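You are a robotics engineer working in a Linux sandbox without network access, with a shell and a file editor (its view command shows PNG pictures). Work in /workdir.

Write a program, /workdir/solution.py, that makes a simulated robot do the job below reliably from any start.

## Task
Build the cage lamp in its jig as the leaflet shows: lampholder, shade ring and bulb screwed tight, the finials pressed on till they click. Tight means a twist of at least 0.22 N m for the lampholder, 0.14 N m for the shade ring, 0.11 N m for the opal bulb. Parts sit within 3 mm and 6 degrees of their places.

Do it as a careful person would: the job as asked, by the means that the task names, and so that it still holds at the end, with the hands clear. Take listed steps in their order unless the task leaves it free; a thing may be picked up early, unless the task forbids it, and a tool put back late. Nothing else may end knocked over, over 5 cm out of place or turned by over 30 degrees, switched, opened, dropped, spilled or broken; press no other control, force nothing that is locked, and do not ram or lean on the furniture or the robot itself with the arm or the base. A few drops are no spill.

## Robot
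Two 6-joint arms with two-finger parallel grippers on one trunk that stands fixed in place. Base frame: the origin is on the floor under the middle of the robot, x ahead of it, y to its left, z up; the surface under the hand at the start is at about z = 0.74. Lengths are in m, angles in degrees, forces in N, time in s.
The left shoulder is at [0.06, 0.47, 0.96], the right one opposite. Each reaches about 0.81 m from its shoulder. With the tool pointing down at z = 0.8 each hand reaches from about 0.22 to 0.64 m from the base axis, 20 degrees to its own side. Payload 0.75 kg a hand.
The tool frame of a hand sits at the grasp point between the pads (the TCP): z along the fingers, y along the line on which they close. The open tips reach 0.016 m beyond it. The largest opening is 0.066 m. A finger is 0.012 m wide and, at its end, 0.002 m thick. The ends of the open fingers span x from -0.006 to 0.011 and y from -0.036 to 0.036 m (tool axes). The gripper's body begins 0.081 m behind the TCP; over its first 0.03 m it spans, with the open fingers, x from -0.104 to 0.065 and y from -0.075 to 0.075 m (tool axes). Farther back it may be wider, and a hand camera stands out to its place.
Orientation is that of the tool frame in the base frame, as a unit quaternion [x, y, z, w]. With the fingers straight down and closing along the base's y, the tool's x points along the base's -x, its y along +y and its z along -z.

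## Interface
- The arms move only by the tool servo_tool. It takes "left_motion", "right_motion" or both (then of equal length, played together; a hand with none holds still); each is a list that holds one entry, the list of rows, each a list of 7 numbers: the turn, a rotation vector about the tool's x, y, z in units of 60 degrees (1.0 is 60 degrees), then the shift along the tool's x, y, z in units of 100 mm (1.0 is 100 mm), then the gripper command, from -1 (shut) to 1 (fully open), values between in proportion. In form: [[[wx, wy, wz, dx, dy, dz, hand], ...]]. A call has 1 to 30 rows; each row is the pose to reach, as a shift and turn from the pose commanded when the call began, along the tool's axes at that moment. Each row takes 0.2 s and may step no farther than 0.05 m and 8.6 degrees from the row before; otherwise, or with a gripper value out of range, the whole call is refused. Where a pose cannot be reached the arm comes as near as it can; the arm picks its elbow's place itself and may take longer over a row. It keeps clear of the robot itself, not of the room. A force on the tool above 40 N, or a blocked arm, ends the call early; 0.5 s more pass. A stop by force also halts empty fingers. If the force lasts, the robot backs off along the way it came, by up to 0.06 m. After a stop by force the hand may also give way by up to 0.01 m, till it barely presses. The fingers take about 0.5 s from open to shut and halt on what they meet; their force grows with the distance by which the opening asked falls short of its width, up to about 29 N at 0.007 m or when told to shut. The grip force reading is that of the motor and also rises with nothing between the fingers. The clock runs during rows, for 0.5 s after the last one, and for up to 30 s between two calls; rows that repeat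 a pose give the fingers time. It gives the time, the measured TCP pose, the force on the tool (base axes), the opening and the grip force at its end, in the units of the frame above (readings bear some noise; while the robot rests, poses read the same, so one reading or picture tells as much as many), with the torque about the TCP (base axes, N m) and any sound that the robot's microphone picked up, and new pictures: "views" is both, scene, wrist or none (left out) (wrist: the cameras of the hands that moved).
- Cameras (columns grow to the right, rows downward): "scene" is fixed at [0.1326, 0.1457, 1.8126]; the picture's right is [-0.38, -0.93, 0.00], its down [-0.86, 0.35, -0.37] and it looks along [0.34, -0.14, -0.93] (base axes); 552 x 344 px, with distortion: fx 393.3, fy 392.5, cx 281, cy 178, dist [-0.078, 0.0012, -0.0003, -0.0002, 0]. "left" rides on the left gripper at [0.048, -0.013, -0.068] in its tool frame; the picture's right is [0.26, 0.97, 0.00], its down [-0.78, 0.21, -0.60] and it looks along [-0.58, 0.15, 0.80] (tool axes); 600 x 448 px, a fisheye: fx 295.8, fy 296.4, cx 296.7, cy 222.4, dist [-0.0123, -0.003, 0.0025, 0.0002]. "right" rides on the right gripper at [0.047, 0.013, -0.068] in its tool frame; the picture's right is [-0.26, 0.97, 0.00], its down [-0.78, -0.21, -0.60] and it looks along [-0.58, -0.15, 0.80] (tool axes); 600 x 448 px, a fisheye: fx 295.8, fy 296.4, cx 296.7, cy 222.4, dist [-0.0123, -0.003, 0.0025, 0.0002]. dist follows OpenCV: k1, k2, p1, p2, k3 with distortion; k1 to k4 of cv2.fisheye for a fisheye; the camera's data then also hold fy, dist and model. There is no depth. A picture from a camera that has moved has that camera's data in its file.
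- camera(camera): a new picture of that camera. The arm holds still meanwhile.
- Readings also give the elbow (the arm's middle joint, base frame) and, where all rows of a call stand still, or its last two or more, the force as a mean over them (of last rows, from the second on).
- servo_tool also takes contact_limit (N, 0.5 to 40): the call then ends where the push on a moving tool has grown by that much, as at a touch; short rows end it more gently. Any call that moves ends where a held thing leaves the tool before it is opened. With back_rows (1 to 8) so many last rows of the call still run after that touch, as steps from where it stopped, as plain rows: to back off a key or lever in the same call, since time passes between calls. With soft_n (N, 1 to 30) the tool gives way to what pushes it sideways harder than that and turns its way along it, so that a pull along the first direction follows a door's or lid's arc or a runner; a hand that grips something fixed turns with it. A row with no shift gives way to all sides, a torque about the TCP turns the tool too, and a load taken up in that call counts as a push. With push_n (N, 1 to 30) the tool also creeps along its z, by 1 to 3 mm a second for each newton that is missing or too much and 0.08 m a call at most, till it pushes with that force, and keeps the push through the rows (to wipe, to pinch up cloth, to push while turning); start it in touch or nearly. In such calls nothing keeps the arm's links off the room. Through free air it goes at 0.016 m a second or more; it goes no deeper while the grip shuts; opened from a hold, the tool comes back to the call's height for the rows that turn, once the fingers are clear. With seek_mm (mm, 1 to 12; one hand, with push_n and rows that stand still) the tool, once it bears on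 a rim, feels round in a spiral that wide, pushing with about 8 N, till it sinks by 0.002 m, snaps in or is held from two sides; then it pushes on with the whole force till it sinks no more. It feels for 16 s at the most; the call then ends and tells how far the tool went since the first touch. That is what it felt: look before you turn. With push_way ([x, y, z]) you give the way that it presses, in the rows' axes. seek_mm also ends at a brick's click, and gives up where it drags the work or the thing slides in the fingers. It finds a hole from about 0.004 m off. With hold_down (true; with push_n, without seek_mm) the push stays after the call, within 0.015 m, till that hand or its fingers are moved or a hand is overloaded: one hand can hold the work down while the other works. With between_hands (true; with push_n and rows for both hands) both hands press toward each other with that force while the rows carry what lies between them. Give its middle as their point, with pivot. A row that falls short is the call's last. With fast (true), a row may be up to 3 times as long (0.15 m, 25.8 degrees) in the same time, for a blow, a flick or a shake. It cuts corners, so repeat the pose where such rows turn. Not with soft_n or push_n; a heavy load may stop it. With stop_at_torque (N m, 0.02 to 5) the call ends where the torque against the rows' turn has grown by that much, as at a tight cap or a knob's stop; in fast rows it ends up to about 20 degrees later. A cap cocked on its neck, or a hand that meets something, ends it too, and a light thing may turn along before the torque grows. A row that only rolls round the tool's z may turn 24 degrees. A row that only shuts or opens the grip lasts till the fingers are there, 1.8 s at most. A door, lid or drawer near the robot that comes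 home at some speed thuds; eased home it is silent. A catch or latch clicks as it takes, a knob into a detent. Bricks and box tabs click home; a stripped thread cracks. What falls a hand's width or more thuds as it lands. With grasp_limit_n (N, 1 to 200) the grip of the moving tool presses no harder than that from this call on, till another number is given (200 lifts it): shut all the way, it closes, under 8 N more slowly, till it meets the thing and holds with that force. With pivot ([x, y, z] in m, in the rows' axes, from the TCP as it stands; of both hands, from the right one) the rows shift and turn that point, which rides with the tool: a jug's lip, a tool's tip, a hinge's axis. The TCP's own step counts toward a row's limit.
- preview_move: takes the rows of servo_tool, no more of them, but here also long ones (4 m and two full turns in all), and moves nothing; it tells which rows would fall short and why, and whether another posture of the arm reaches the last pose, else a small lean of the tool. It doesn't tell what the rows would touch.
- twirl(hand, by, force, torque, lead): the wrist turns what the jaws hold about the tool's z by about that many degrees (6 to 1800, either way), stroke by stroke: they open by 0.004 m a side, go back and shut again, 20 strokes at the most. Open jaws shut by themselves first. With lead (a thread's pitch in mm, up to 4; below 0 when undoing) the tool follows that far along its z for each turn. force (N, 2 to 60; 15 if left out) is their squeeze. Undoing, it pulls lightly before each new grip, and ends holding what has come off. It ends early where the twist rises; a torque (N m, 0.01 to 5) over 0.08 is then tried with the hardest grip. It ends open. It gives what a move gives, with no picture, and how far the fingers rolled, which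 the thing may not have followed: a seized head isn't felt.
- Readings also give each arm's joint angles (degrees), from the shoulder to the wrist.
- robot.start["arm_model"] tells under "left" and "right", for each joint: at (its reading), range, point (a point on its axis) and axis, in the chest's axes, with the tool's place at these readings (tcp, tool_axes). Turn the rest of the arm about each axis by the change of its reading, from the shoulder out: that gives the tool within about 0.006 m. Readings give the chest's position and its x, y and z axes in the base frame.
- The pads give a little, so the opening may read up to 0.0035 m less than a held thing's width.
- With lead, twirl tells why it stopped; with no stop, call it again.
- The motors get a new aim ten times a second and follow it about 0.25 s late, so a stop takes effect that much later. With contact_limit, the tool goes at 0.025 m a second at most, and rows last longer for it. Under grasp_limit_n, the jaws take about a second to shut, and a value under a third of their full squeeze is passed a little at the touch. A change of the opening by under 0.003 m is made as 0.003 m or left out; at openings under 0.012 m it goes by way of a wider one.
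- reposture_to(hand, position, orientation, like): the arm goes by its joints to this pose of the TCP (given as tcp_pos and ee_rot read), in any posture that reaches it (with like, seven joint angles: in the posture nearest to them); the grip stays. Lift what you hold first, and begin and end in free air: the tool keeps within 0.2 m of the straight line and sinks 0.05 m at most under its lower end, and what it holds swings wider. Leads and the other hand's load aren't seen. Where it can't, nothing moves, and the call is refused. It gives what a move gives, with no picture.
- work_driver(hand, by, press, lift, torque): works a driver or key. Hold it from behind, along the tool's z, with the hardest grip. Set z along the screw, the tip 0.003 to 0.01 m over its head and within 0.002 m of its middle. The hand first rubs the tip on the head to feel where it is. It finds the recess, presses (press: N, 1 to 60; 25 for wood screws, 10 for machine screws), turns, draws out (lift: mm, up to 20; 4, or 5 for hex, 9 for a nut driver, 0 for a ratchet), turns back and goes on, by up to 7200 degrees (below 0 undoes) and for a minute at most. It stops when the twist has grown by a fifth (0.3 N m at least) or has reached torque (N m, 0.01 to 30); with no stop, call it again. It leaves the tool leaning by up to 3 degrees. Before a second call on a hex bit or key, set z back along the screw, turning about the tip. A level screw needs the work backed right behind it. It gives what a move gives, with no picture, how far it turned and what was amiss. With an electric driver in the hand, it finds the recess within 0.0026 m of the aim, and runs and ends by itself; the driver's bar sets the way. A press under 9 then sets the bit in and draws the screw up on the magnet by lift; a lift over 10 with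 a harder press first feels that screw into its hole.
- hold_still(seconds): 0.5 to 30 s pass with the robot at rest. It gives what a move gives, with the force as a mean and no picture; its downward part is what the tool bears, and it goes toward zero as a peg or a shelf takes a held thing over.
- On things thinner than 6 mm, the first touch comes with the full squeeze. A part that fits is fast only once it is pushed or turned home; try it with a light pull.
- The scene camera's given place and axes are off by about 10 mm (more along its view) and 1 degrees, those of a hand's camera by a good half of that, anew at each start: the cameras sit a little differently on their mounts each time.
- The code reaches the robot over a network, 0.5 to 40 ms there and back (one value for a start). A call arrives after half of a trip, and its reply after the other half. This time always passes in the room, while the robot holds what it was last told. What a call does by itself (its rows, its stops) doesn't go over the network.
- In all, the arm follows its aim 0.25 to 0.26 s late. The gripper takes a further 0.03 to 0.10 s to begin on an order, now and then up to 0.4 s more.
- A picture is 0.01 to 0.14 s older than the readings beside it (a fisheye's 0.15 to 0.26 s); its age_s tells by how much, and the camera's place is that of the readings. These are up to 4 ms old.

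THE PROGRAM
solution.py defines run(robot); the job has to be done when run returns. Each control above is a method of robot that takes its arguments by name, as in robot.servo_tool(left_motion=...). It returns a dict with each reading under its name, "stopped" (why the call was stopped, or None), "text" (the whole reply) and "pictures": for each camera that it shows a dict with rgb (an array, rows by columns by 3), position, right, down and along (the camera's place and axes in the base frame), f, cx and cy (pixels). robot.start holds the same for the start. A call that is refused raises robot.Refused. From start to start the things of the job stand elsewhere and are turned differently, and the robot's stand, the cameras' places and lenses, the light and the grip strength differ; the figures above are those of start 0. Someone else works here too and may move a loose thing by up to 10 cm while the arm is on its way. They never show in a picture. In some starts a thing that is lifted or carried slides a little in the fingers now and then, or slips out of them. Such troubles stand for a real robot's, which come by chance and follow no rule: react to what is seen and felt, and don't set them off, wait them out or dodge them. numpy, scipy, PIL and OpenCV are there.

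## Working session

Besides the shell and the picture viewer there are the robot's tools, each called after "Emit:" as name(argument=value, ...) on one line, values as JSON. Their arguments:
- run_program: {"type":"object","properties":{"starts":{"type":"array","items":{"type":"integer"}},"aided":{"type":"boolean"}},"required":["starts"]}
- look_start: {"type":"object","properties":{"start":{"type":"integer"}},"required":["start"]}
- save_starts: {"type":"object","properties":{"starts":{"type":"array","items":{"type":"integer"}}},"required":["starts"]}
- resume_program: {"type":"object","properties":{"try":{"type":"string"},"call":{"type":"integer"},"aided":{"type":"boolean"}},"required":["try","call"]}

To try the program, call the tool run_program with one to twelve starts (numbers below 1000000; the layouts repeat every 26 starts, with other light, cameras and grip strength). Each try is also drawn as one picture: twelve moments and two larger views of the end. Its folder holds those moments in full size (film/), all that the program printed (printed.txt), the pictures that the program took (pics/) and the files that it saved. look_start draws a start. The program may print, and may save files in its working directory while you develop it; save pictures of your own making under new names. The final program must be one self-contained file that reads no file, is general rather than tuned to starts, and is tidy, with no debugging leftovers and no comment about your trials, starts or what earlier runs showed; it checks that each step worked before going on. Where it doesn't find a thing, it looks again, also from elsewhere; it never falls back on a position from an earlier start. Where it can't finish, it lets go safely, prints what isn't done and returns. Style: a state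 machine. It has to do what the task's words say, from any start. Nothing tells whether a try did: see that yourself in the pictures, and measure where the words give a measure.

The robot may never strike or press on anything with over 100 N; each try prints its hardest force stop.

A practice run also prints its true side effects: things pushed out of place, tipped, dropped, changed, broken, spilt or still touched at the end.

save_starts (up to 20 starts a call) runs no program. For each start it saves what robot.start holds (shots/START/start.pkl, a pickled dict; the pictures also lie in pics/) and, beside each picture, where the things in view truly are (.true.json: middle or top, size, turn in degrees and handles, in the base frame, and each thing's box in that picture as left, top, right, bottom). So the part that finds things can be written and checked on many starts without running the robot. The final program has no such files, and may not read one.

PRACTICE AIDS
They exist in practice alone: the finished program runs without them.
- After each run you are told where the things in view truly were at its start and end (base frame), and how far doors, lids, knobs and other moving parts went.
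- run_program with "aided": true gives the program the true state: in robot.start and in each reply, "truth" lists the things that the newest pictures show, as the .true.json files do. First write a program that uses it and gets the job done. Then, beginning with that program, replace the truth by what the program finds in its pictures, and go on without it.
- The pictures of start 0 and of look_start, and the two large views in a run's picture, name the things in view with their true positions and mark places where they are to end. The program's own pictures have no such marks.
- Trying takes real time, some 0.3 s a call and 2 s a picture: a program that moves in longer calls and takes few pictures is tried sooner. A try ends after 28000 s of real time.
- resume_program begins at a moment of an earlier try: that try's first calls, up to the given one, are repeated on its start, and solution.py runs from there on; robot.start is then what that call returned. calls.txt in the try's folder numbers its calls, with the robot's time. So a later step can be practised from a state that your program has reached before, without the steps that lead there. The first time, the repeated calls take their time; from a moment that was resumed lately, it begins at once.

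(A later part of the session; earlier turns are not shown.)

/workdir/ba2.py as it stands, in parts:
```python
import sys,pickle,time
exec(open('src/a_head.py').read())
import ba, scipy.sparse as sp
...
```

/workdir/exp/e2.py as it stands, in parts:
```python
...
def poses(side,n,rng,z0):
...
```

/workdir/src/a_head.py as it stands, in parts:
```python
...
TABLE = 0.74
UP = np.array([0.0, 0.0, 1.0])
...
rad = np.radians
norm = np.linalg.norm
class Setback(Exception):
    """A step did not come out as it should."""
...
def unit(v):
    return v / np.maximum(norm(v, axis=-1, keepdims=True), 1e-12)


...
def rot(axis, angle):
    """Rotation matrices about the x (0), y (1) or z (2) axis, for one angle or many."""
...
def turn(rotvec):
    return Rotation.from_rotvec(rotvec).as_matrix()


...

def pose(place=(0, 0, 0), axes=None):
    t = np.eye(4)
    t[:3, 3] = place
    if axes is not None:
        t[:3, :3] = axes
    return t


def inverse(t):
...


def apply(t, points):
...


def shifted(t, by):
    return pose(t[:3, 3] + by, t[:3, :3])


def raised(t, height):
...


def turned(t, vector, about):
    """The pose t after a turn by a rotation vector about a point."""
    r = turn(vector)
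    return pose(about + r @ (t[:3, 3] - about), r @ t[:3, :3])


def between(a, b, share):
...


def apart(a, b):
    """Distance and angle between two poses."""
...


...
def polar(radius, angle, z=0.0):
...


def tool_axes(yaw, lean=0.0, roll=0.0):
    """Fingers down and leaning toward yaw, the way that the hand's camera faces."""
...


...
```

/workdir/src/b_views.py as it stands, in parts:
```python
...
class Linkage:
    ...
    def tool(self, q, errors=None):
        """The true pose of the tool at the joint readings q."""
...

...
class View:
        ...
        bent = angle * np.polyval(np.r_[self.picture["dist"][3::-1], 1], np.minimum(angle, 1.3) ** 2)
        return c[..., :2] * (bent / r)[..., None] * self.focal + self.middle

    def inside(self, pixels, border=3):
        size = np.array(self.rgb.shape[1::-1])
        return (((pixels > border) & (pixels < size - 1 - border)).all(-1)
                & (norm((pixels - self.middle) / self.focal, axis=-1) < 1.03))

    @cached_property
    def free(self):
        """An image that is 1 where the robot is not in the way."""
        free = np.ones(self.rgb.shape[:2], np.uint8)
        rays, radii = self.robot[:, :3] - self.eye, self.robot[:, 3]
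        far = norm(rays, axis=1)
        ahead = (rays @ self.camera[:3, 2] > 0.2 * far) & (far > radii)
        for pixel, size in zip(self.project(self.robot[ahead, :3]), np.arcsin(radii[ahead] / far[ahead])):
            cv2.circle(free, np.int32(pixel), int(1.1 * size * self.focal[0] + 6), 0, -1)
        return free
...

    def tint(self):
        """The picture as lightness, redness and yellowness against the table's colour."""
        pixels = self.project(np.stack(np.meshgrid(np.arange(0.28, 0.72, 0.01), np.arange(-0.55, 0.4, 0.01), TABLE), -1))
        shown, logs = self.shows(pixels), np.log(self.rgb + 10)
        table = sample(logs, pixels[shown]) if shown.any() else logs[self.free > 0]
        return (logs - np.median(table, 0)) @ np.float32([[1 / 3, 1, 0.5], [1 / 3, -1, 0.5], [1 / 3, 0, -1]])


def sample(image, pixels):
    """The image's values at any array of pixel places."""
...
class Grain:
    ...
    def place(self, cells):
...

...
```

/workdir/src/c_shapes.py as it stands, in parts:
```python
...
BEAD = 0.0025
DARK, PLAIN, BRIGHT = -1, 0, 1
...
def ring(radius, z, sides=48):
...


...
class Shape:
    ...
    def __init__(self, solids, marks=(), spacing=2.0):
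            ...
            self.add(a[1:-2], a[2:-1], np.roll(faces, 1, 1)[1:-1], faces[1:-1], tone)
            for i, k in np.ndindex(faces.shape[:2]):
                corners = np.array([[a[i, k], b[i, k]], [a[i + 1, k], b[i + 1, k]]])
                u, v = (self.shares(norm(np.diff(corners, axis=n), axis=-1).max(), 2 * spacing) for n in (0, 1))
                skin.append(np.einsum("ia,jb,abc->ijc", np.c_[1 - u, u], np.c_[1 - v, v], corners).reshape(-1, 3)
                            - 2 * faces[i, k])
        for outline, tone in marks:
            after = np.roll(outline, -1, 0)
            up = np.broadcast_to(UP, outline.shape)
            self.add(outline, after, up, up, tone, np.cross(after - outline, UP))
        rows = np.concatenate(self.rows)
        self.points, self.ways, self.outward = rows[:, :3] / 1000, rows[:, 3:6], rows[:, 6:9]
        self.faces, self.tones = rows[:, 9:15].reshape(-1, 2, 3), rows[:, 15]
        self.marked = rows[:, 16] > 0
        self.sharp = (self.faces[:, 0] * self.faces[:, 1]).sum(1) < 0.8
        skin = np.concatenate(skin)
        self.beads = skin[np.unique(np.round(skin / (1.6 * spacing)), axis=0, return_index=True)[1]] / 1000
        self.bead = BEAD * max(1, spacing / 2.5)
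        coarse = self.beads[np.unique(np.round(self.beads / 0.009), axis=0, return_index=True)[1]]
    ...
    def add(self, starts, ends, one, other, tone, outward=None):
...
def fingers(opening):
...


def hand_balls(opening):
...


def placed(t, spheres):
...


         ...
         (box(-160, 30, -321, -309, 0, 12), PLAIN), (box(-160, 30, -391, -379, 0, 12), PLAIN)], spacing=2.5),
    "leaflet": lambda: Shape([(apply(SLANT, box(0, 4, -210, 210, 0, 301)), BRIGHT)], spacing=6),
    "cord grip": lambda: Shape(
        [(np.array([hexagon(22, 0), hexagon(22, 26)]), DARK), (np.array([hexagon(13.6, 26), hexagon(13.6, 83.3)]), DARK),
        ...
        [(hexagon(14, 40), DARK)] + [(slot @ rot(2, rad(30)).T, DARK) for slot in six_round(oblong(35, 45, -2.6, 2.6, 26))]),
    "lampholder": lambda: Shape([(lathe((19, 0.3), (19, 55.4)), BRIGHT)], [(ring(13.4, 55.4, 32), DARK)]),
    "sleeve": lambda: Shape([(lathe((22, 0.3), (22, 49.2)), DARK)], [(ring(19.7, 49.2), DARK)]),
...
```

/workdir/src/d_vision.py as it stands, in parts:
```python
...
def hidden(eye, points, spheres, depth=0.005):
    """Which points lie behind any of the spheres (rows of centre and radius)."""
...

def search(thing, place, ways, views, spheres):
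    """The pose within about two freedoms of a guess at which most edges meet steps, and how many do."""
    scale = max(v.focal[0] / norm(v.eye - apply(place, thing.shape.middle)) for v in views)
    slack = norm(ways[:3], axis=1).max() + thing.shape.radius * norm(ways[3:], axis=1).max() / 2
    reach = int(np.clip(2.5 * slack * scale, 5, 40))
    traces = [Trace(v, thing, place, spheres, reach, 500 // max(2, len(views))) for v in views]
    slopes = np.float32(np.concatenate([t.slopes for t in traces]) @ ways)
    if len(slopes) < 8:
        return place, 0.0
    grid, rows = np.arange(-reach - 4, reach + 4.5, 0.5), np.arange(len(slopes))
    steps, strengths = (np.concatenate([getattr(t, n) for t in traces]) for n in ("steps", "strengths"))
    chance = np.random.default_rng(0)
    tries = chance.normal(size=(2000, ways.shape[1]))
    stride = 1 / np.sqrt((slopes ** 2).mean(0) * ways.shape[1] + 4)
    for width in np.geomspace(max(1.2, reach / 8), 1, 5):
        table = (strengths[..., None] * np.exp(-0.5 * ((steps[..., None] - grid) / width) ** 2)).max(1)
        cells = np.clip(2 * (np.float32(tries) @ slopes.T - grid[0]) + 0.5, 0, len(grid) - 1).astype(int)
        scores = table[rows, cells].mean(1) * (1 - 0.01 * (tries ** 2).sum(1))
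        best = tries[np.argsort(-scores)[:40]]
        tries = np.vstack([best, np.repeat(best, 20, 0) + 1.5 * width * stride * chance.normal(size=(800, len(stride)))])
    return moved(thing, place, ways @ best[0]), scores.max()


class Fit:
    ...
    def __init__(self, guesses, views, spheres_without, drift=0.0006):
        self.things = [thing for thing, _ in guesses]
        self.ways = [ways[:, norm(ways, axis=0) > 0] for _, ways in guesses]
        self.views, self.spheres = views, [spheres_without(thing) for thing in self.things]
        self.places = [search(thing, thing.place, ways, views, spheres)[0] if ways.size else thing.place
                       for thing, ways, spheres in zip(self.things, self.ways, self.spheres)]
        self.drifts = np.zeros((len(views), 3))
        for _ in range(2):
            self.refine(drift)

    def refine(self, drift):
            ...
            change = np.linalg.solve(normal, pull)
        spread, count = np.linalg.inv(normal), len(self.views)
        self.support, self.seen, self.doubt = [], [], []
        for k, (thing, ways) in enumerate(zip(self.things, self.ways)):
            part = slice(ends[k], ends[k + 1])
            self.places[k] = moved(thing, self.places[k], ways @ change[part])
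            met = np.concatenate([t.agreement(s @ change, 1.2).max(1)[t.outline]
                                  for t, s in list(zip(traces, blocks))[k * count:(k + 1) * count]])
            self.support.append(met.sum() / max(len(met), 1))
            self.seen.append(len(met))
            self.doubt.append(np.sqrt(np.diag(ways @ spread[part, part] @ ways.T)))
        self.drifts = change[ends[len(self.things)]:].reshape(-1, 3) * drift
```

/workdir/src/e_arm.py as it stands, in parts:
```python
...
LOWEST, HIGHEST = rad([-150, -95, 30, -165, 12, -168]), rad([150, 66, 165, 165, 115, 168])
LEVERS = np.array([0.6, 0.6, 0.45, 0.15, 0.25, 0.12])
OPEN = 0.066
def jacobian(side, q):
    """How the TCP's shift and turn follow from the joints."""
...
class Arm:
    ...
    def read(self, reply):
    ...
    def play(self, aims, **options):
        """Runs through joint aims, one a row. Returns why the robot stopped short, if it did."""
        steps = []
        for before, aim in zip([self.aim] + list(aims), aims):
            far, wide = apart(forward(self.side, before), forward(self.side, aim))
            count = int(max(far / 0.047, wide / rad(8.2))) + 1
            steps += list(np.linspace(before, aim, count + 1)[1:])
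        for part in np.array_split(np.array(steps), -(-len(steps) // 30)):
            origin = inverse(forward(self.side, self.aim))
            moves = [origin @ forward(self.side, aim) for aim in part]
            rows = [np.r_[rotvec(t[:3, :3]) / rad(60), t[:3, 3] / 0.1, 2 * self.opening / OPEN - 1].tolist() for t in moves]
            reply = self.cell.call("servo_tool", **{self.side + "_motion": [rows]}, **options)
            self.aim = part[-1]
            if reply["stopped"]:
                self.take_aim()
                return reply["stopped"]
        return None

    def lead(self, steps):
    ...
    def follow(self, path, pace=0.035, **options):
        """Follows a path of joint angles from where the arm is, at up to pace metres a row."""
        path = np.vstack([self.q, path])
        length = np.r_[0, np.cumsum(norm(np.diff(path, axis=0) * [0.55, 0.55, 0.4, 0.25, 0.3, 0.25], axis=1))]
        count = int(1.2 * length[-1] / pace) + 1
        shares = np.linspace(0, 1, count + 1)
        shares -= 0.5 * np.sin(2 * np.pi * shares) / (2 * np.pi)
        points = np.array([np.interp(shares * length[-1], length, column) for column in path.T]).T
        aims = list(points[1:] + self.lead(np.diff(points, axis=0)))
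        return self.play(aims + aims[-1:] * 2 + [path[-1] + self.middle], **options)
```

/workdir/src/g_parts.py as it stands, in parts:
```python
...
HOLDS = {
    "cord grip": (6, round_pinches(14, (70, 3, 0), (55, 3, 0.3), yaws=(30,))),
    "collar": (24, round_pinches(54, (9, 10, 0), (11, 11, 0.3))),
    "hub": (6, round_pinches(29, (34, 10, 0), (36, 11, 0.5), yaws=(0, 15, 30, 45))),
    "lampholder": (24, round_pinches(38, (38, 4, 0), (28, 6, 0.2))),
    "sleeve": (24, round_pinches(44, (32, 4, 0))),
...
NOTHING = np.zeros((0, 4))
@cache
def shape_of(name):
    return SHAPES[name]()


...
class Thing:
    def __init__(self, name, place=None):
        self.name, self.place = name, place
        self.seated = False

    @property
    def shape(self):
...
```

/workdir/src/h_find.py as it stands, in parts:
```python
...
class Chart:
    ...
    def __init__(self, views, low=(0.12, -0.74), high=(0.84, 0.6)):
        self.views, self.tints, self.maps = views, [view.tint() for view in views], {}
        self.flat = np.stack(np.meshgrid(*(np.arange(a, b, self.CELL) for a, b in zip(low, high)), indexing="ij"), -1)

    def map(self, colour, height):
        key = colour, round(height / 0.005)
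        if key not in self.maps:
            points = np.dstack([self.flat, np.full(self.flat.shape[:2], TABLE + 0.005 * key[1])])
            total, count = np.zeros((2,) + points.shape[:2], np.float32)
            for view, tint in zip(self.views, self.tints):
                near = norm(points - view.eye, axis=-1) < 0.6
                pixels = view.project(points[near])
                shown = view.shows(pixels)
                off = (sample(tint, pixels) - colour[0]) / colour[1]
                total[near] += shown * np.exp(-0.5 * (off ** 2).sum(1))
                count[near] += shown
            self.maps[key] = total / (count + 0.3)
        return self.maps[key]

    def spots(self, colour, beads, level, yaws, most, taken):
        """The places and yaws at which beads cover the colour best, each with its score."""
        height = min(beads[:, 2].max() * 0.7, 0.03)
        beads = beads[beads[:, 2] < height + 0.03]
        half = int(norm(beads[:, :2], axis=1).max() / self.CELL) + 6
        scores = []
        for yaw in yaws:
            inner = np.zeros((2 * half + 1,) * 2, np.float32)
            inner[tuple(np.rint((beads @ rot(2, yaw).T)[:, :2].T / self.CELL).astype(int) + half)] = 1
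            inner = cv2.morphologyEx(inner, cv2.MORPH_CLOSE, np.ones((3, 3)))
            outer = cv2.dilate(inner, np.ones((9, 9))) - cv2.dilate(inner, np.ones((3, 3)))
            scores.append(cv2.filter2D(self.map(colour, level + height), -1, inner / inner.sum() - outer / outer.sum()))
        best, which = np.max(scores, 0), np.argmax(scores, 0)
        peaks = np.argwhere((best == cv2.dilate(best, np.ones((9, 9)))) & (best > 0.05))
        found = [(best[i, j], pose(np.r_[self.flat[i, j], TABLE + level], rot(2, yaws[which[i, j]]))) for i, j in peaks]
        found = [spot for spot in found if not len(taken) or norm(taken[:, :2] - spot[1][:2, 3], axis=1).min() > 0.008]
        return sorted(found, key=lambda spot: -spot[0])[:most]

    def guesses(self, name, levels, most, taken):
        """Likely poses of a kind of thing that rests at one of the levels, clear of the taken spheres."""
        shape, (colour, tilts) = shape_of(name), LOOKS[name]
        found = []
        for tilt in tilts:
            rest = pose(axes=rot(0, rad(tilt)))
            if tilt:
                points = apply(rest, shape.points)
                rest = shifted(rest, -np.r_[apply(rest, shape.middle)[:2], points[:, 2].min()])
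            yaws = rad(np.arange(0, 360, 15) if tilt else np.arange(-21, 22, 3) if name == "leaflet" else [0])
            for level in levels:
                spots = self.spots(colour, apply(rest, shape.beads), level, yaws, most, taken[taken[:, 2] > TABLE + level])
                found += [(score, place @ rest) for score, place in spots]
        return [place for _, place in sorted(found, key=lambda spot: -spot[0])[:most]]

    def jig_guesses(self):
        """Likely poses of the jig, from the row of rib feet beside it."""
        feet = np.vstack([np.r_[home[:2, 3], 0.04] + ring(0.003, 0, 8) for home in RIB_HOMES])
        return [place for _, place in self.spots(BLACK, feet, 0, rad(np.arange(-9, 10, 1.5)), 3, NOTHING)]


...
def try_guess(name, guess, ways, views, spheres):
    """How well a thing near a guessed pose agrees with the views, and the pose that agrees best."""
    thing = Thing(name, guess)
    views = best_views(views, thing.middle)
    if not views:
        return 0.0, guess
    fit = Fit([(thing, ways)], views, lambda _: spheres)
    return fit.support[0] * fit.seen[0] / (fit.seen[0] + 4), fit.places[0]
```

View /workdir/v/a.png

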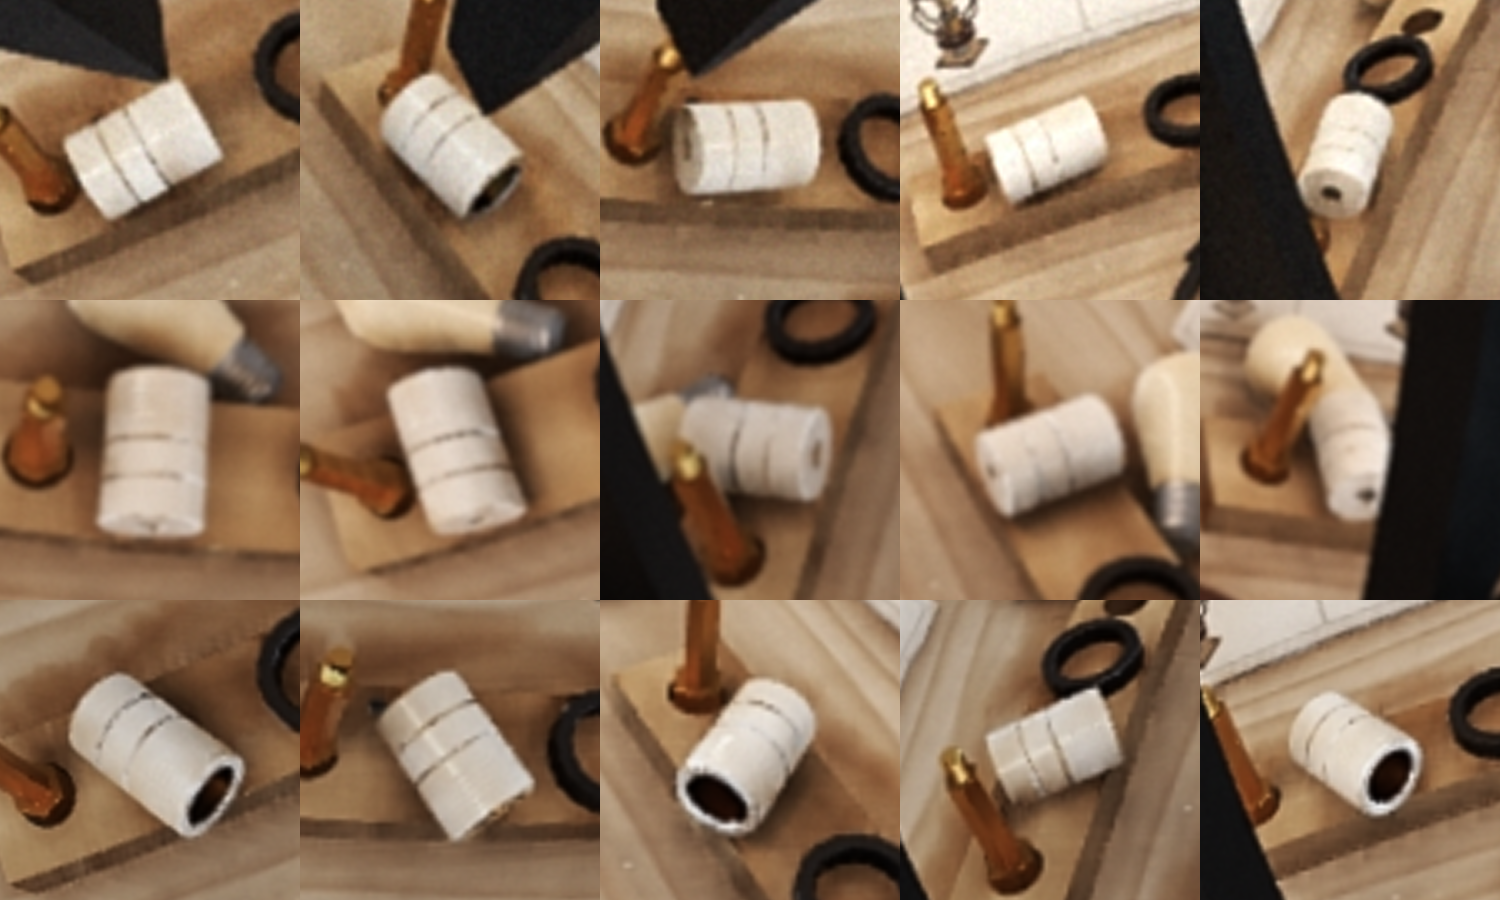

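```bash
cd /workdir; python - <<'P'
def sub(f,*pairs):
    s=open(f).read()
    for a,b in zip(pairs[::2],pairs[1::2]):
        assert s.count(a)==1,(f,a,s.count(a)); s=s.replace(a,b)
    open(f,'w').write(s)
open('sub.py','w').write('''def sub(f,*pairs):
    f='/workdir/'+f; s=open(f).read()
    for a,b in zip(pairs[::2],pairs[1::2]):
        assert s.count(a)==1,(f,a,s.count(a)); s=s.replace(a,b)
    open(f,'w').write(s)
''')
sub('src/a_head.py','''def pose(place=(0, 0, 0), axes=None):
    t = np.eye(4)
    t[:3, 3] = place
    if axes is not None:
        t[:3, :3] = axes
    return t
''','''def pose(place=(0, 0, 0), axes=np.eye(3)):
    """The matrices of one pose or many."""
    t = np.zeros(np.broadcast_shapes(np.shape(place)[:-1], axes.shape[:-2]) + (4, 4))
    t[..., :3, :3], t[..., :3, 3], t[..., 3, 3] = axes, place, 1
    return t
''','''    return pose(t[:3, 3] + by, t[:3, :3])
''','''    return pose(t[..., :3, 3] + by, t[..., :3, :3])
''','''def turned(t, vector''','''def backed(t, by):
    return shifted(t, -by * t[..., :3, 2])


def turned(t, vector''')
sub('src/c_shapes.py','''            up = np.broadcast_to(UP, outline.shape)
            self.add(outline, after, up, up, tone, np.cross(after - outline, UP))
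''','''            facing = np.broadcast_to(unit(np.cross(outline, after).sum(0)), outline.shape)
            self.add(outline, after, facing, facing, tone, np.cross(after - outline, facing))
''','''[(ring(13.4, 55.4, 32), DARK)]),''','''
                                [(ring(13.4, 55.4, 32), DARK), (ring(5.3, 0.3, 24)[::-1], DARK)]),''','BRIGHT)], \n','BRIGHT)],\n')
sub('src/b_views.py','''    def tint(self):''','''    @cached_property
    def tint(self):''')
sub('src/d_vision.py','''        self.ways = [ways[:, norm(ways, axis=0) > 0] for _, ways in guesses]
''','''        self.ways = [telling(thing, ways) for thing, ways in guesses]
''','''def search(thing''','''def telling(thing, ways):
    """The freedom without turns of a round thing about its axis."""
    if thing.round:
        axis = thing.place[:3, 2]
        ways = np.vstack([ways[:3], ways[3:] - np.outer(axis, axis @ ways[3:])])
    return ways[:, norm(ways, axis=0) > 1e-9]


def search(thing''')
sub('src/h_find.py','''        self.views, self.tints, self.maps = views, [view.tint() for view in views], {}
''','''        self.views, self.maps = views, {}
''','''            for view, tint in zip(self.views, self.tints):''','''            for view in self.views:''','sample(tint,','sample(view.tint,',
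'''            scores.append(cv2.filter2D(self.map(colour, level + height), -1, inner / inner.sum() - outer / outer.sum()))''',
'''            kernel = inner / inner.sum() - 1.3 * outer / outer.sum()
            scores.append(cv2.filter2D(self.map(colour, level + height), -1, kernel, borderType=cv2.BORDER_CONSTANT))''',
'''        """Likely poses of a kind of thing that rests at one of the levels, clear of the taken spheres."""''',
'''        """Likely poses of a kind of thing that rests at one of the levels, clear of the taken spheres.
        They come in groups that differ by turns too slight to show on the chart."""''',
'''            for level in levels:
                spots = self.spots(colour, apply(rest, shape.beads), level, yaws, most, taken[taken[:, 2] > TABLE + level])
                found += [(score, place @ rest) for score, place in spots]
        return [place for _, place in sorted(found, key=lambda spot: -spot[0])[:most]]
''','''            turns = rad([0, 180] if tilt else [0, 15, 30, 45] if symmetry(name) == 6 else [0])
            spots = [spot for level in levels for spot in self.spots(colour, apply(rest, shape.beads), level, yaws, most, taken)]
            found += [place @ pose(axes=rot(2, turns)) @ rest for _, place in sorted(spots, key=lambda spot: -spot[0])[:most]]
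        return found
''','''rad(np.arange(-9, 10, 1.5)), 3, NOTHING)]''','''rad(np.arange(-9, 10, 1.5)), 5, NOTHING)]''',
'''    return fit.support[0] * fit.seen[0] / (fit.seen[0] + 4), fit.places[0]''','''    return fit.support[0], fit.places[0]''')
sub('src/d_vision.py','met.sum() / max(len(met), 1)','met.sum() / (len(met) + 3)')
sub('src/g_parts.py','''@cache
def shape_of''','''def symmetry(name):
    return HOLDS[name][0] if name in HOLDS else 1


@cache
def shape_of''','''        self.seated = False
''','''        self.round = symmetry(name) > 6
        self.seat = None
''')
sub('src/e_arm.py','''        """Runs through joint aims, one a row. Returns why the robot stopped short, if it did."""''','''        """Runs through joint aims, one a row."""''',
'''                return reply["stopped"]
        return None
''','''                raise Setback(f"the {self.side} arm was stopped: {reply['stopped']}")
''','''        return self.play(aims + aims[-1:] * 2 + [path[-1] + self.middle], **options)
''','''        self.play(aims + aims[-1:] * 2 + [path[-1] + self.middle], **options)

    def joints(self, tools):
        path = self.linkage.joints(np.array(tools))
        if not np.isfinite(path).all():
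            raise Setback(f"the {self.side} arm cannot reach a pose")
        return path

    def slide(self, target, pace=0.015):
        """Moves the tool in a straight line."""
        far, wide = apart(self.tool, target)
        shares = np.linspace(0, 1, int(far / 0.01 + wide / 0.1) + 2)[1:]
        self.follow(self.joints([between(self.tool, target, share) for share in shares]), pace)

    def learn(self, goal):
        """Shifts the bands' middles by a part of what a move through free air fell short."""
        self.middle = self.middle + np.clip(goal - self.q, -self.band, self.band) * [0, 0.4, 0.4, 0, 0.15, 0]

    def settle(self, target, point, across=0.0007, along=0.002, pace=0.015):
        """Moves the tool to a pose through free air, until a point that rides with it is in place."""
        for _ in range(3):
            self.slide(target, pace)
            self.learn(self.joints(target))
            off = apply(self.tool @ inverse(target), point) - point
            if norm(off[:2]) < across and abs(off[2]) < along:
                break

    def move_fingers(self, opening, **options):
        self.opening = opening
        self.play([self.aim], **options)

    def bear(self, tools, force):
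        """Leads the tool through poses, one a row, while it bears down with a force."""
        path = self.joints(tools)
        push = -force * jacobian(self.side, self.q)[2] / self.STIFFNESS
        self.play(list(path + self.lead(np.diff(np.vstack([self.q, path]), axis=0)) + push))
''')
P
cat > src/f_plan.py <<'P'
# ---------------------------------------------------------------- planning

STAND_OFF = 0.05


def strain(q):
    """How awkward postures are; infinite where they are out of range."""
    cost = (np.clip((rad(60) - q[..., 2]) / rad(30), 0, None) ** 2 + np.clip((rad(35) - q[..., 4]) / rad(20), 0, None) ** 2
            + (q[..., 3] / rad(110)) ** 2 + (q[..., 5] / rad(150)) ** 4)
    return np.where(((q > LOWEST) & (q < HIGHEST)).all(-1), cost, np.inf)


class Obstacles:
    """A floor and a set of spheres, to keep other spheres away from."""

    SIGHT = 0.035

    def __init__(self, spheres, floor=TABLE):
        self.floor = floor
        sizes = BEAD * 1.5 ** np.ceil(np.log(np.maximum(spheres[:, 3] / BEAD, 1)) / np.log(1.5) - 0.2)
        self.groups = [(cKDTree(spheres[sizes == size, :3], leafsize=32, balanced_tree=False),
                        spheres[sizes == size, 3].max()) for size in np.unique(sizes)]

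    def gaps(self, spheres, headroom=1.0):
        """The room around each sphere; of its height over the floor only one part in headroom counts."""
        centres, radii = spheres[..., :3], spheres[..., 3]
        gaps = np.minimum((centres[..., 2] - self.floor - radii) / headroom, self.SIGHT)
        for tree, size in self.groups:
            reach = radii + size + self.SIGHT
            near = ((centres > tree.mins - reach[..., None]) & (centres < tree.maxes + reach[..., None])).all(-1)
            for batch in (near & (radii < 0.01), near & (radii >= 0.01)):
                if batch.any():
                    found = tree.query(centres[batch], eps=0.05, distance_upper_bound=reach[batch].max())[0]
                    gaps[batch] = np.minimum(gaps[batch], found - size - radii[batch])
        return gaps

    def crowding(self, spheres):
        """A cost for each set of a hand's spheres: infinite if any of them has too little room."""
        radii = spheres[..., 3]
        room = self.gaps(spheres) - 0.0005 - 0.3 * np.minimum(radii, 0.025)
        cost = 2 * (np.clip(1 - room / np.minimum(0.02, 2 * radii), 0, 1) ** 2 * np.where(radii > 0.005, 1, 0.4)).max(-1)
        return np.where(room.min(-1) > 0, cost, np.inf)


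def travel(a, b):
    return norm((a - b) * LEVERS, axis=-1)


def route(arm, goal, obstacles, margin=0.022):
    """A short path of postures to the goal that keeps a margin, less so next to its ends."""
    def gaps(postures):
        return obstacles.gaps(arm.spheres(postures), headroom=3)

    def clear(a, b):
        path = np.linspace(a, b, int(travel(a, b) / 0.012) + 3)[1:-1]
        for part in (path[2::5], np.delete(path, np.s_[2::5], 0)):
            need = np.minimum((spare + 4 * margin * travel(part[:, None], ends)[..., None]).min(1), margin)
            if (gaps(part) < need).any():
                return False
        return True

    ends = np.array([arm.q, goal])
    spare = gaps(ends) - 0.002
    if clear(*ends):
        return ends[1:]
    chance = np.random.default_rng(1)
    tools = [arm.linkage.tool(q) for q in ends]
    for count in (30, 200):
        stops = [raised(backed(t, back), height) for t in tools
                 for height, back in ((0.04, 0), (0.09, 0), (0.16, 0), (0.24, 0), (0, 0.06), (0.06, 0.06), (0.12, 0.12))]
        stops += [shifted(t, by) for t in tools for by in chance.normal([0, 0, 0.06], 0.05, (count // 3, 3))]
        for share in chance.uniform(-0.1, 1.1, count):
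            t = shifted(between(*tools, share), chance.normal([-0.04, 0, 0.1], 0.09))
            stops.append(turned(t, chance.normal(0, 0.3, 3), t[:3, 3]))
        nodes = arm.linkage.joints(np.array(stops))
        mixes = nodes[chance.integers(len(nodes), size=(2, count))]
        nodes = np.vstack([nodes, np.hstack([mixes[0, :, :3], ends[chance.integers(2, size=count), 3:]]), mixes.mean(0)])
        nodes = nodes[np.isfinite(strain(nodes))]
        nodes = np.vstack([ends, nodes[gaps(nodes).min(-1) > margin]])
        lengths, passed = travel(nodes[:, None], nodes) + 0.03, set()
        for _ in range(4 * count):
            total, before = dijkstra(lengths, indices=1, return_predecessors=True)
            if not np.isfinite(total[0]):
                break
            path = [0]
            while path[-1] != 1:
                path.append(before[path[-1]])
            for i, j in zip(path, path[1:]):
                if (i, j) not in passed and not clear(nodes[i], nodes[j]):
                    lengths[i, j] = lengths[j, i] = 0
                    break
                passed.add((i, j))
            else:
                return nodes[path[1:]]
    return None


def viewpoints(arm, points, obstacles, screens, far=0.15, dip=rad(28), beside=None):
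    """Postures from which the arm's camera sees the points past the screens, best first and each
    with its cost. With beside, an eye, they look from another side than that one."""
    chance, count, centre = np.random.default_rng(2), 2500, points.mean(0)
    lens = arm.linkage.lens()
    yaws, dips = chance.uniform(-np.pi, np.pi, count), chance.uniform(rad(8), rad(85), count)
    eyes = centre - far * chance.uniform(1, 1.9, (count, 1)) * polar(np.cos(dips), yaws, -np.sin(dips))
    axes = tool_axes(yaws + chance.normal(0, 0.25, count), np.pi / 2 - dips - chance.uniform(0.1, 0.85, count))
    tools = np.concatenate([arm.tool[None], pose(eyes - axes @ lens[:3, 3], axes)])
    postures = np.vstack([arm.q, arm.linkage.joints(tools[1:])])
    cameras = tools @ lens
    sight = centre - cameras[:, :3, 3]
    costs = (0.4 * strain(postures) + 1.2 * np.abs(np.log(norm(sight, axis=1) / far)) + 0.8 * travel(postures, arm.q)
             + 1.5 * (np.arcsin(-unit(sight)[:, 2]) - dip) ** 2 + 2 * (1 - (unit(sight) * cameras[:, :3, 2]).sum(1)))
    if beside is not None:
        costs += 1.2 * (unit(sight[:, :2]) @ unit((centre - beside)[:2])) ** 2
    costs[0] -= 0.3
    order = np.argsort(np.nan_to_num(costs, nan=np.inf))[:min(250, np.isfinite(costs).sum())]
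    order = order[obstacles.gaps(arm.spheres(postures[order], OPEN), headroom=1.5).min(-1) > 0.02][:30]
    for k in order:
        rays = unit(apply(inverse(cameras[k]), points))
        lost = hidden(cameras[k, :3, 3], points, np.vstack([screens, placed(tools[k], fingers(OPEN))]), 0.008)
        costs[k] += 4 * (lost | (rays[:, 2] < 0.55) | (np.abs(rays[:, 1]) > 0.65)).mean()
    return [(costs[k], postures[k]) for k in sorted(order, key=costs.__getitem__)]


class Grips:
    """The ways to hold a kind of thing, as tool poses in its frame: a row for each style,
    and in it a copy for each turn that leaves the thing looking the same."""

    PAD = 0.003

    def __init__(self, shape, turns, pinches):
        own = cKDTree(shape.beads)
        styles = []
        for point, axis, width, depth, cost in pinches:
            across = unit(np.array(axis, float))
            down = unit(across * across[2] - UP)
            hand = hand_balls(self.opening(width / 1000))
            for angle in rad(np.arange(-180, 180, 12)):
                along = turn(across * angle) @ down
                axes = np.c_[np.cross(across, along), across, along]
                t = pose(np.array(point) / 1000 - axes @ [self.PAD, 0, depth / 1000], axes)
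                way_in = np.vstack([placed(backed(t, back), hand) for back in np.linspace(0, STAND_OFF, 6)])
                if (own.query(way_in[:, :3])[0] > BEAD + 1.15 * way_in[:, 3]).all():
                    styles.append((t, width / 1000, cost))
        poses, self.widths, self.costs = (np.array(column) for column in zip(*styles))
        self.turns = pose(axes=rot(2, 2 * np.pi * np.arange(turns) / turns))
        self.poses = self.turns @ poses[:, None]

    @staticmethod
    def opening(width):
        return min(width + 0.018, OPEN)

    def costs_at(self, arm, place, lift, obstacles, wanted=True):
        """What it costs the arm to take the thing from a place or to leave it there, with each grip
        of the wanted styles, if the thing has to rise by lift to come free."""
        tools = place @ self.poses
        stages = [tools, backed(tools, STAND_OFF), raised(tools, lift), backed(tools, STAND_OFF / 2)]
        postures = arm.linkage.joints(np.array(stages))
        costs = np.where(np.reshape(wanted, (-1, 1)), strain(postures).max(0), np.inf)
        costs[(np.ptp(postures, axis=0) > 1.5).any(-1)] = np.inf
        for width in np.unique(self.widths):
            crowding = np.zeros(costs.shape)
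            for stage in postures:
                chosen = np.isfinite(costs + crowding) & (self.widths == width)[:, None]
                spheres = arm.spheres(stage[chosen], self.opening(width), loaded=False)
                crowding[chosen] = np.maximum(crowding[chosen], obstacles.crowding(spheres))
            costs += crowding
        return costs
P
```

```text
(no output)
```

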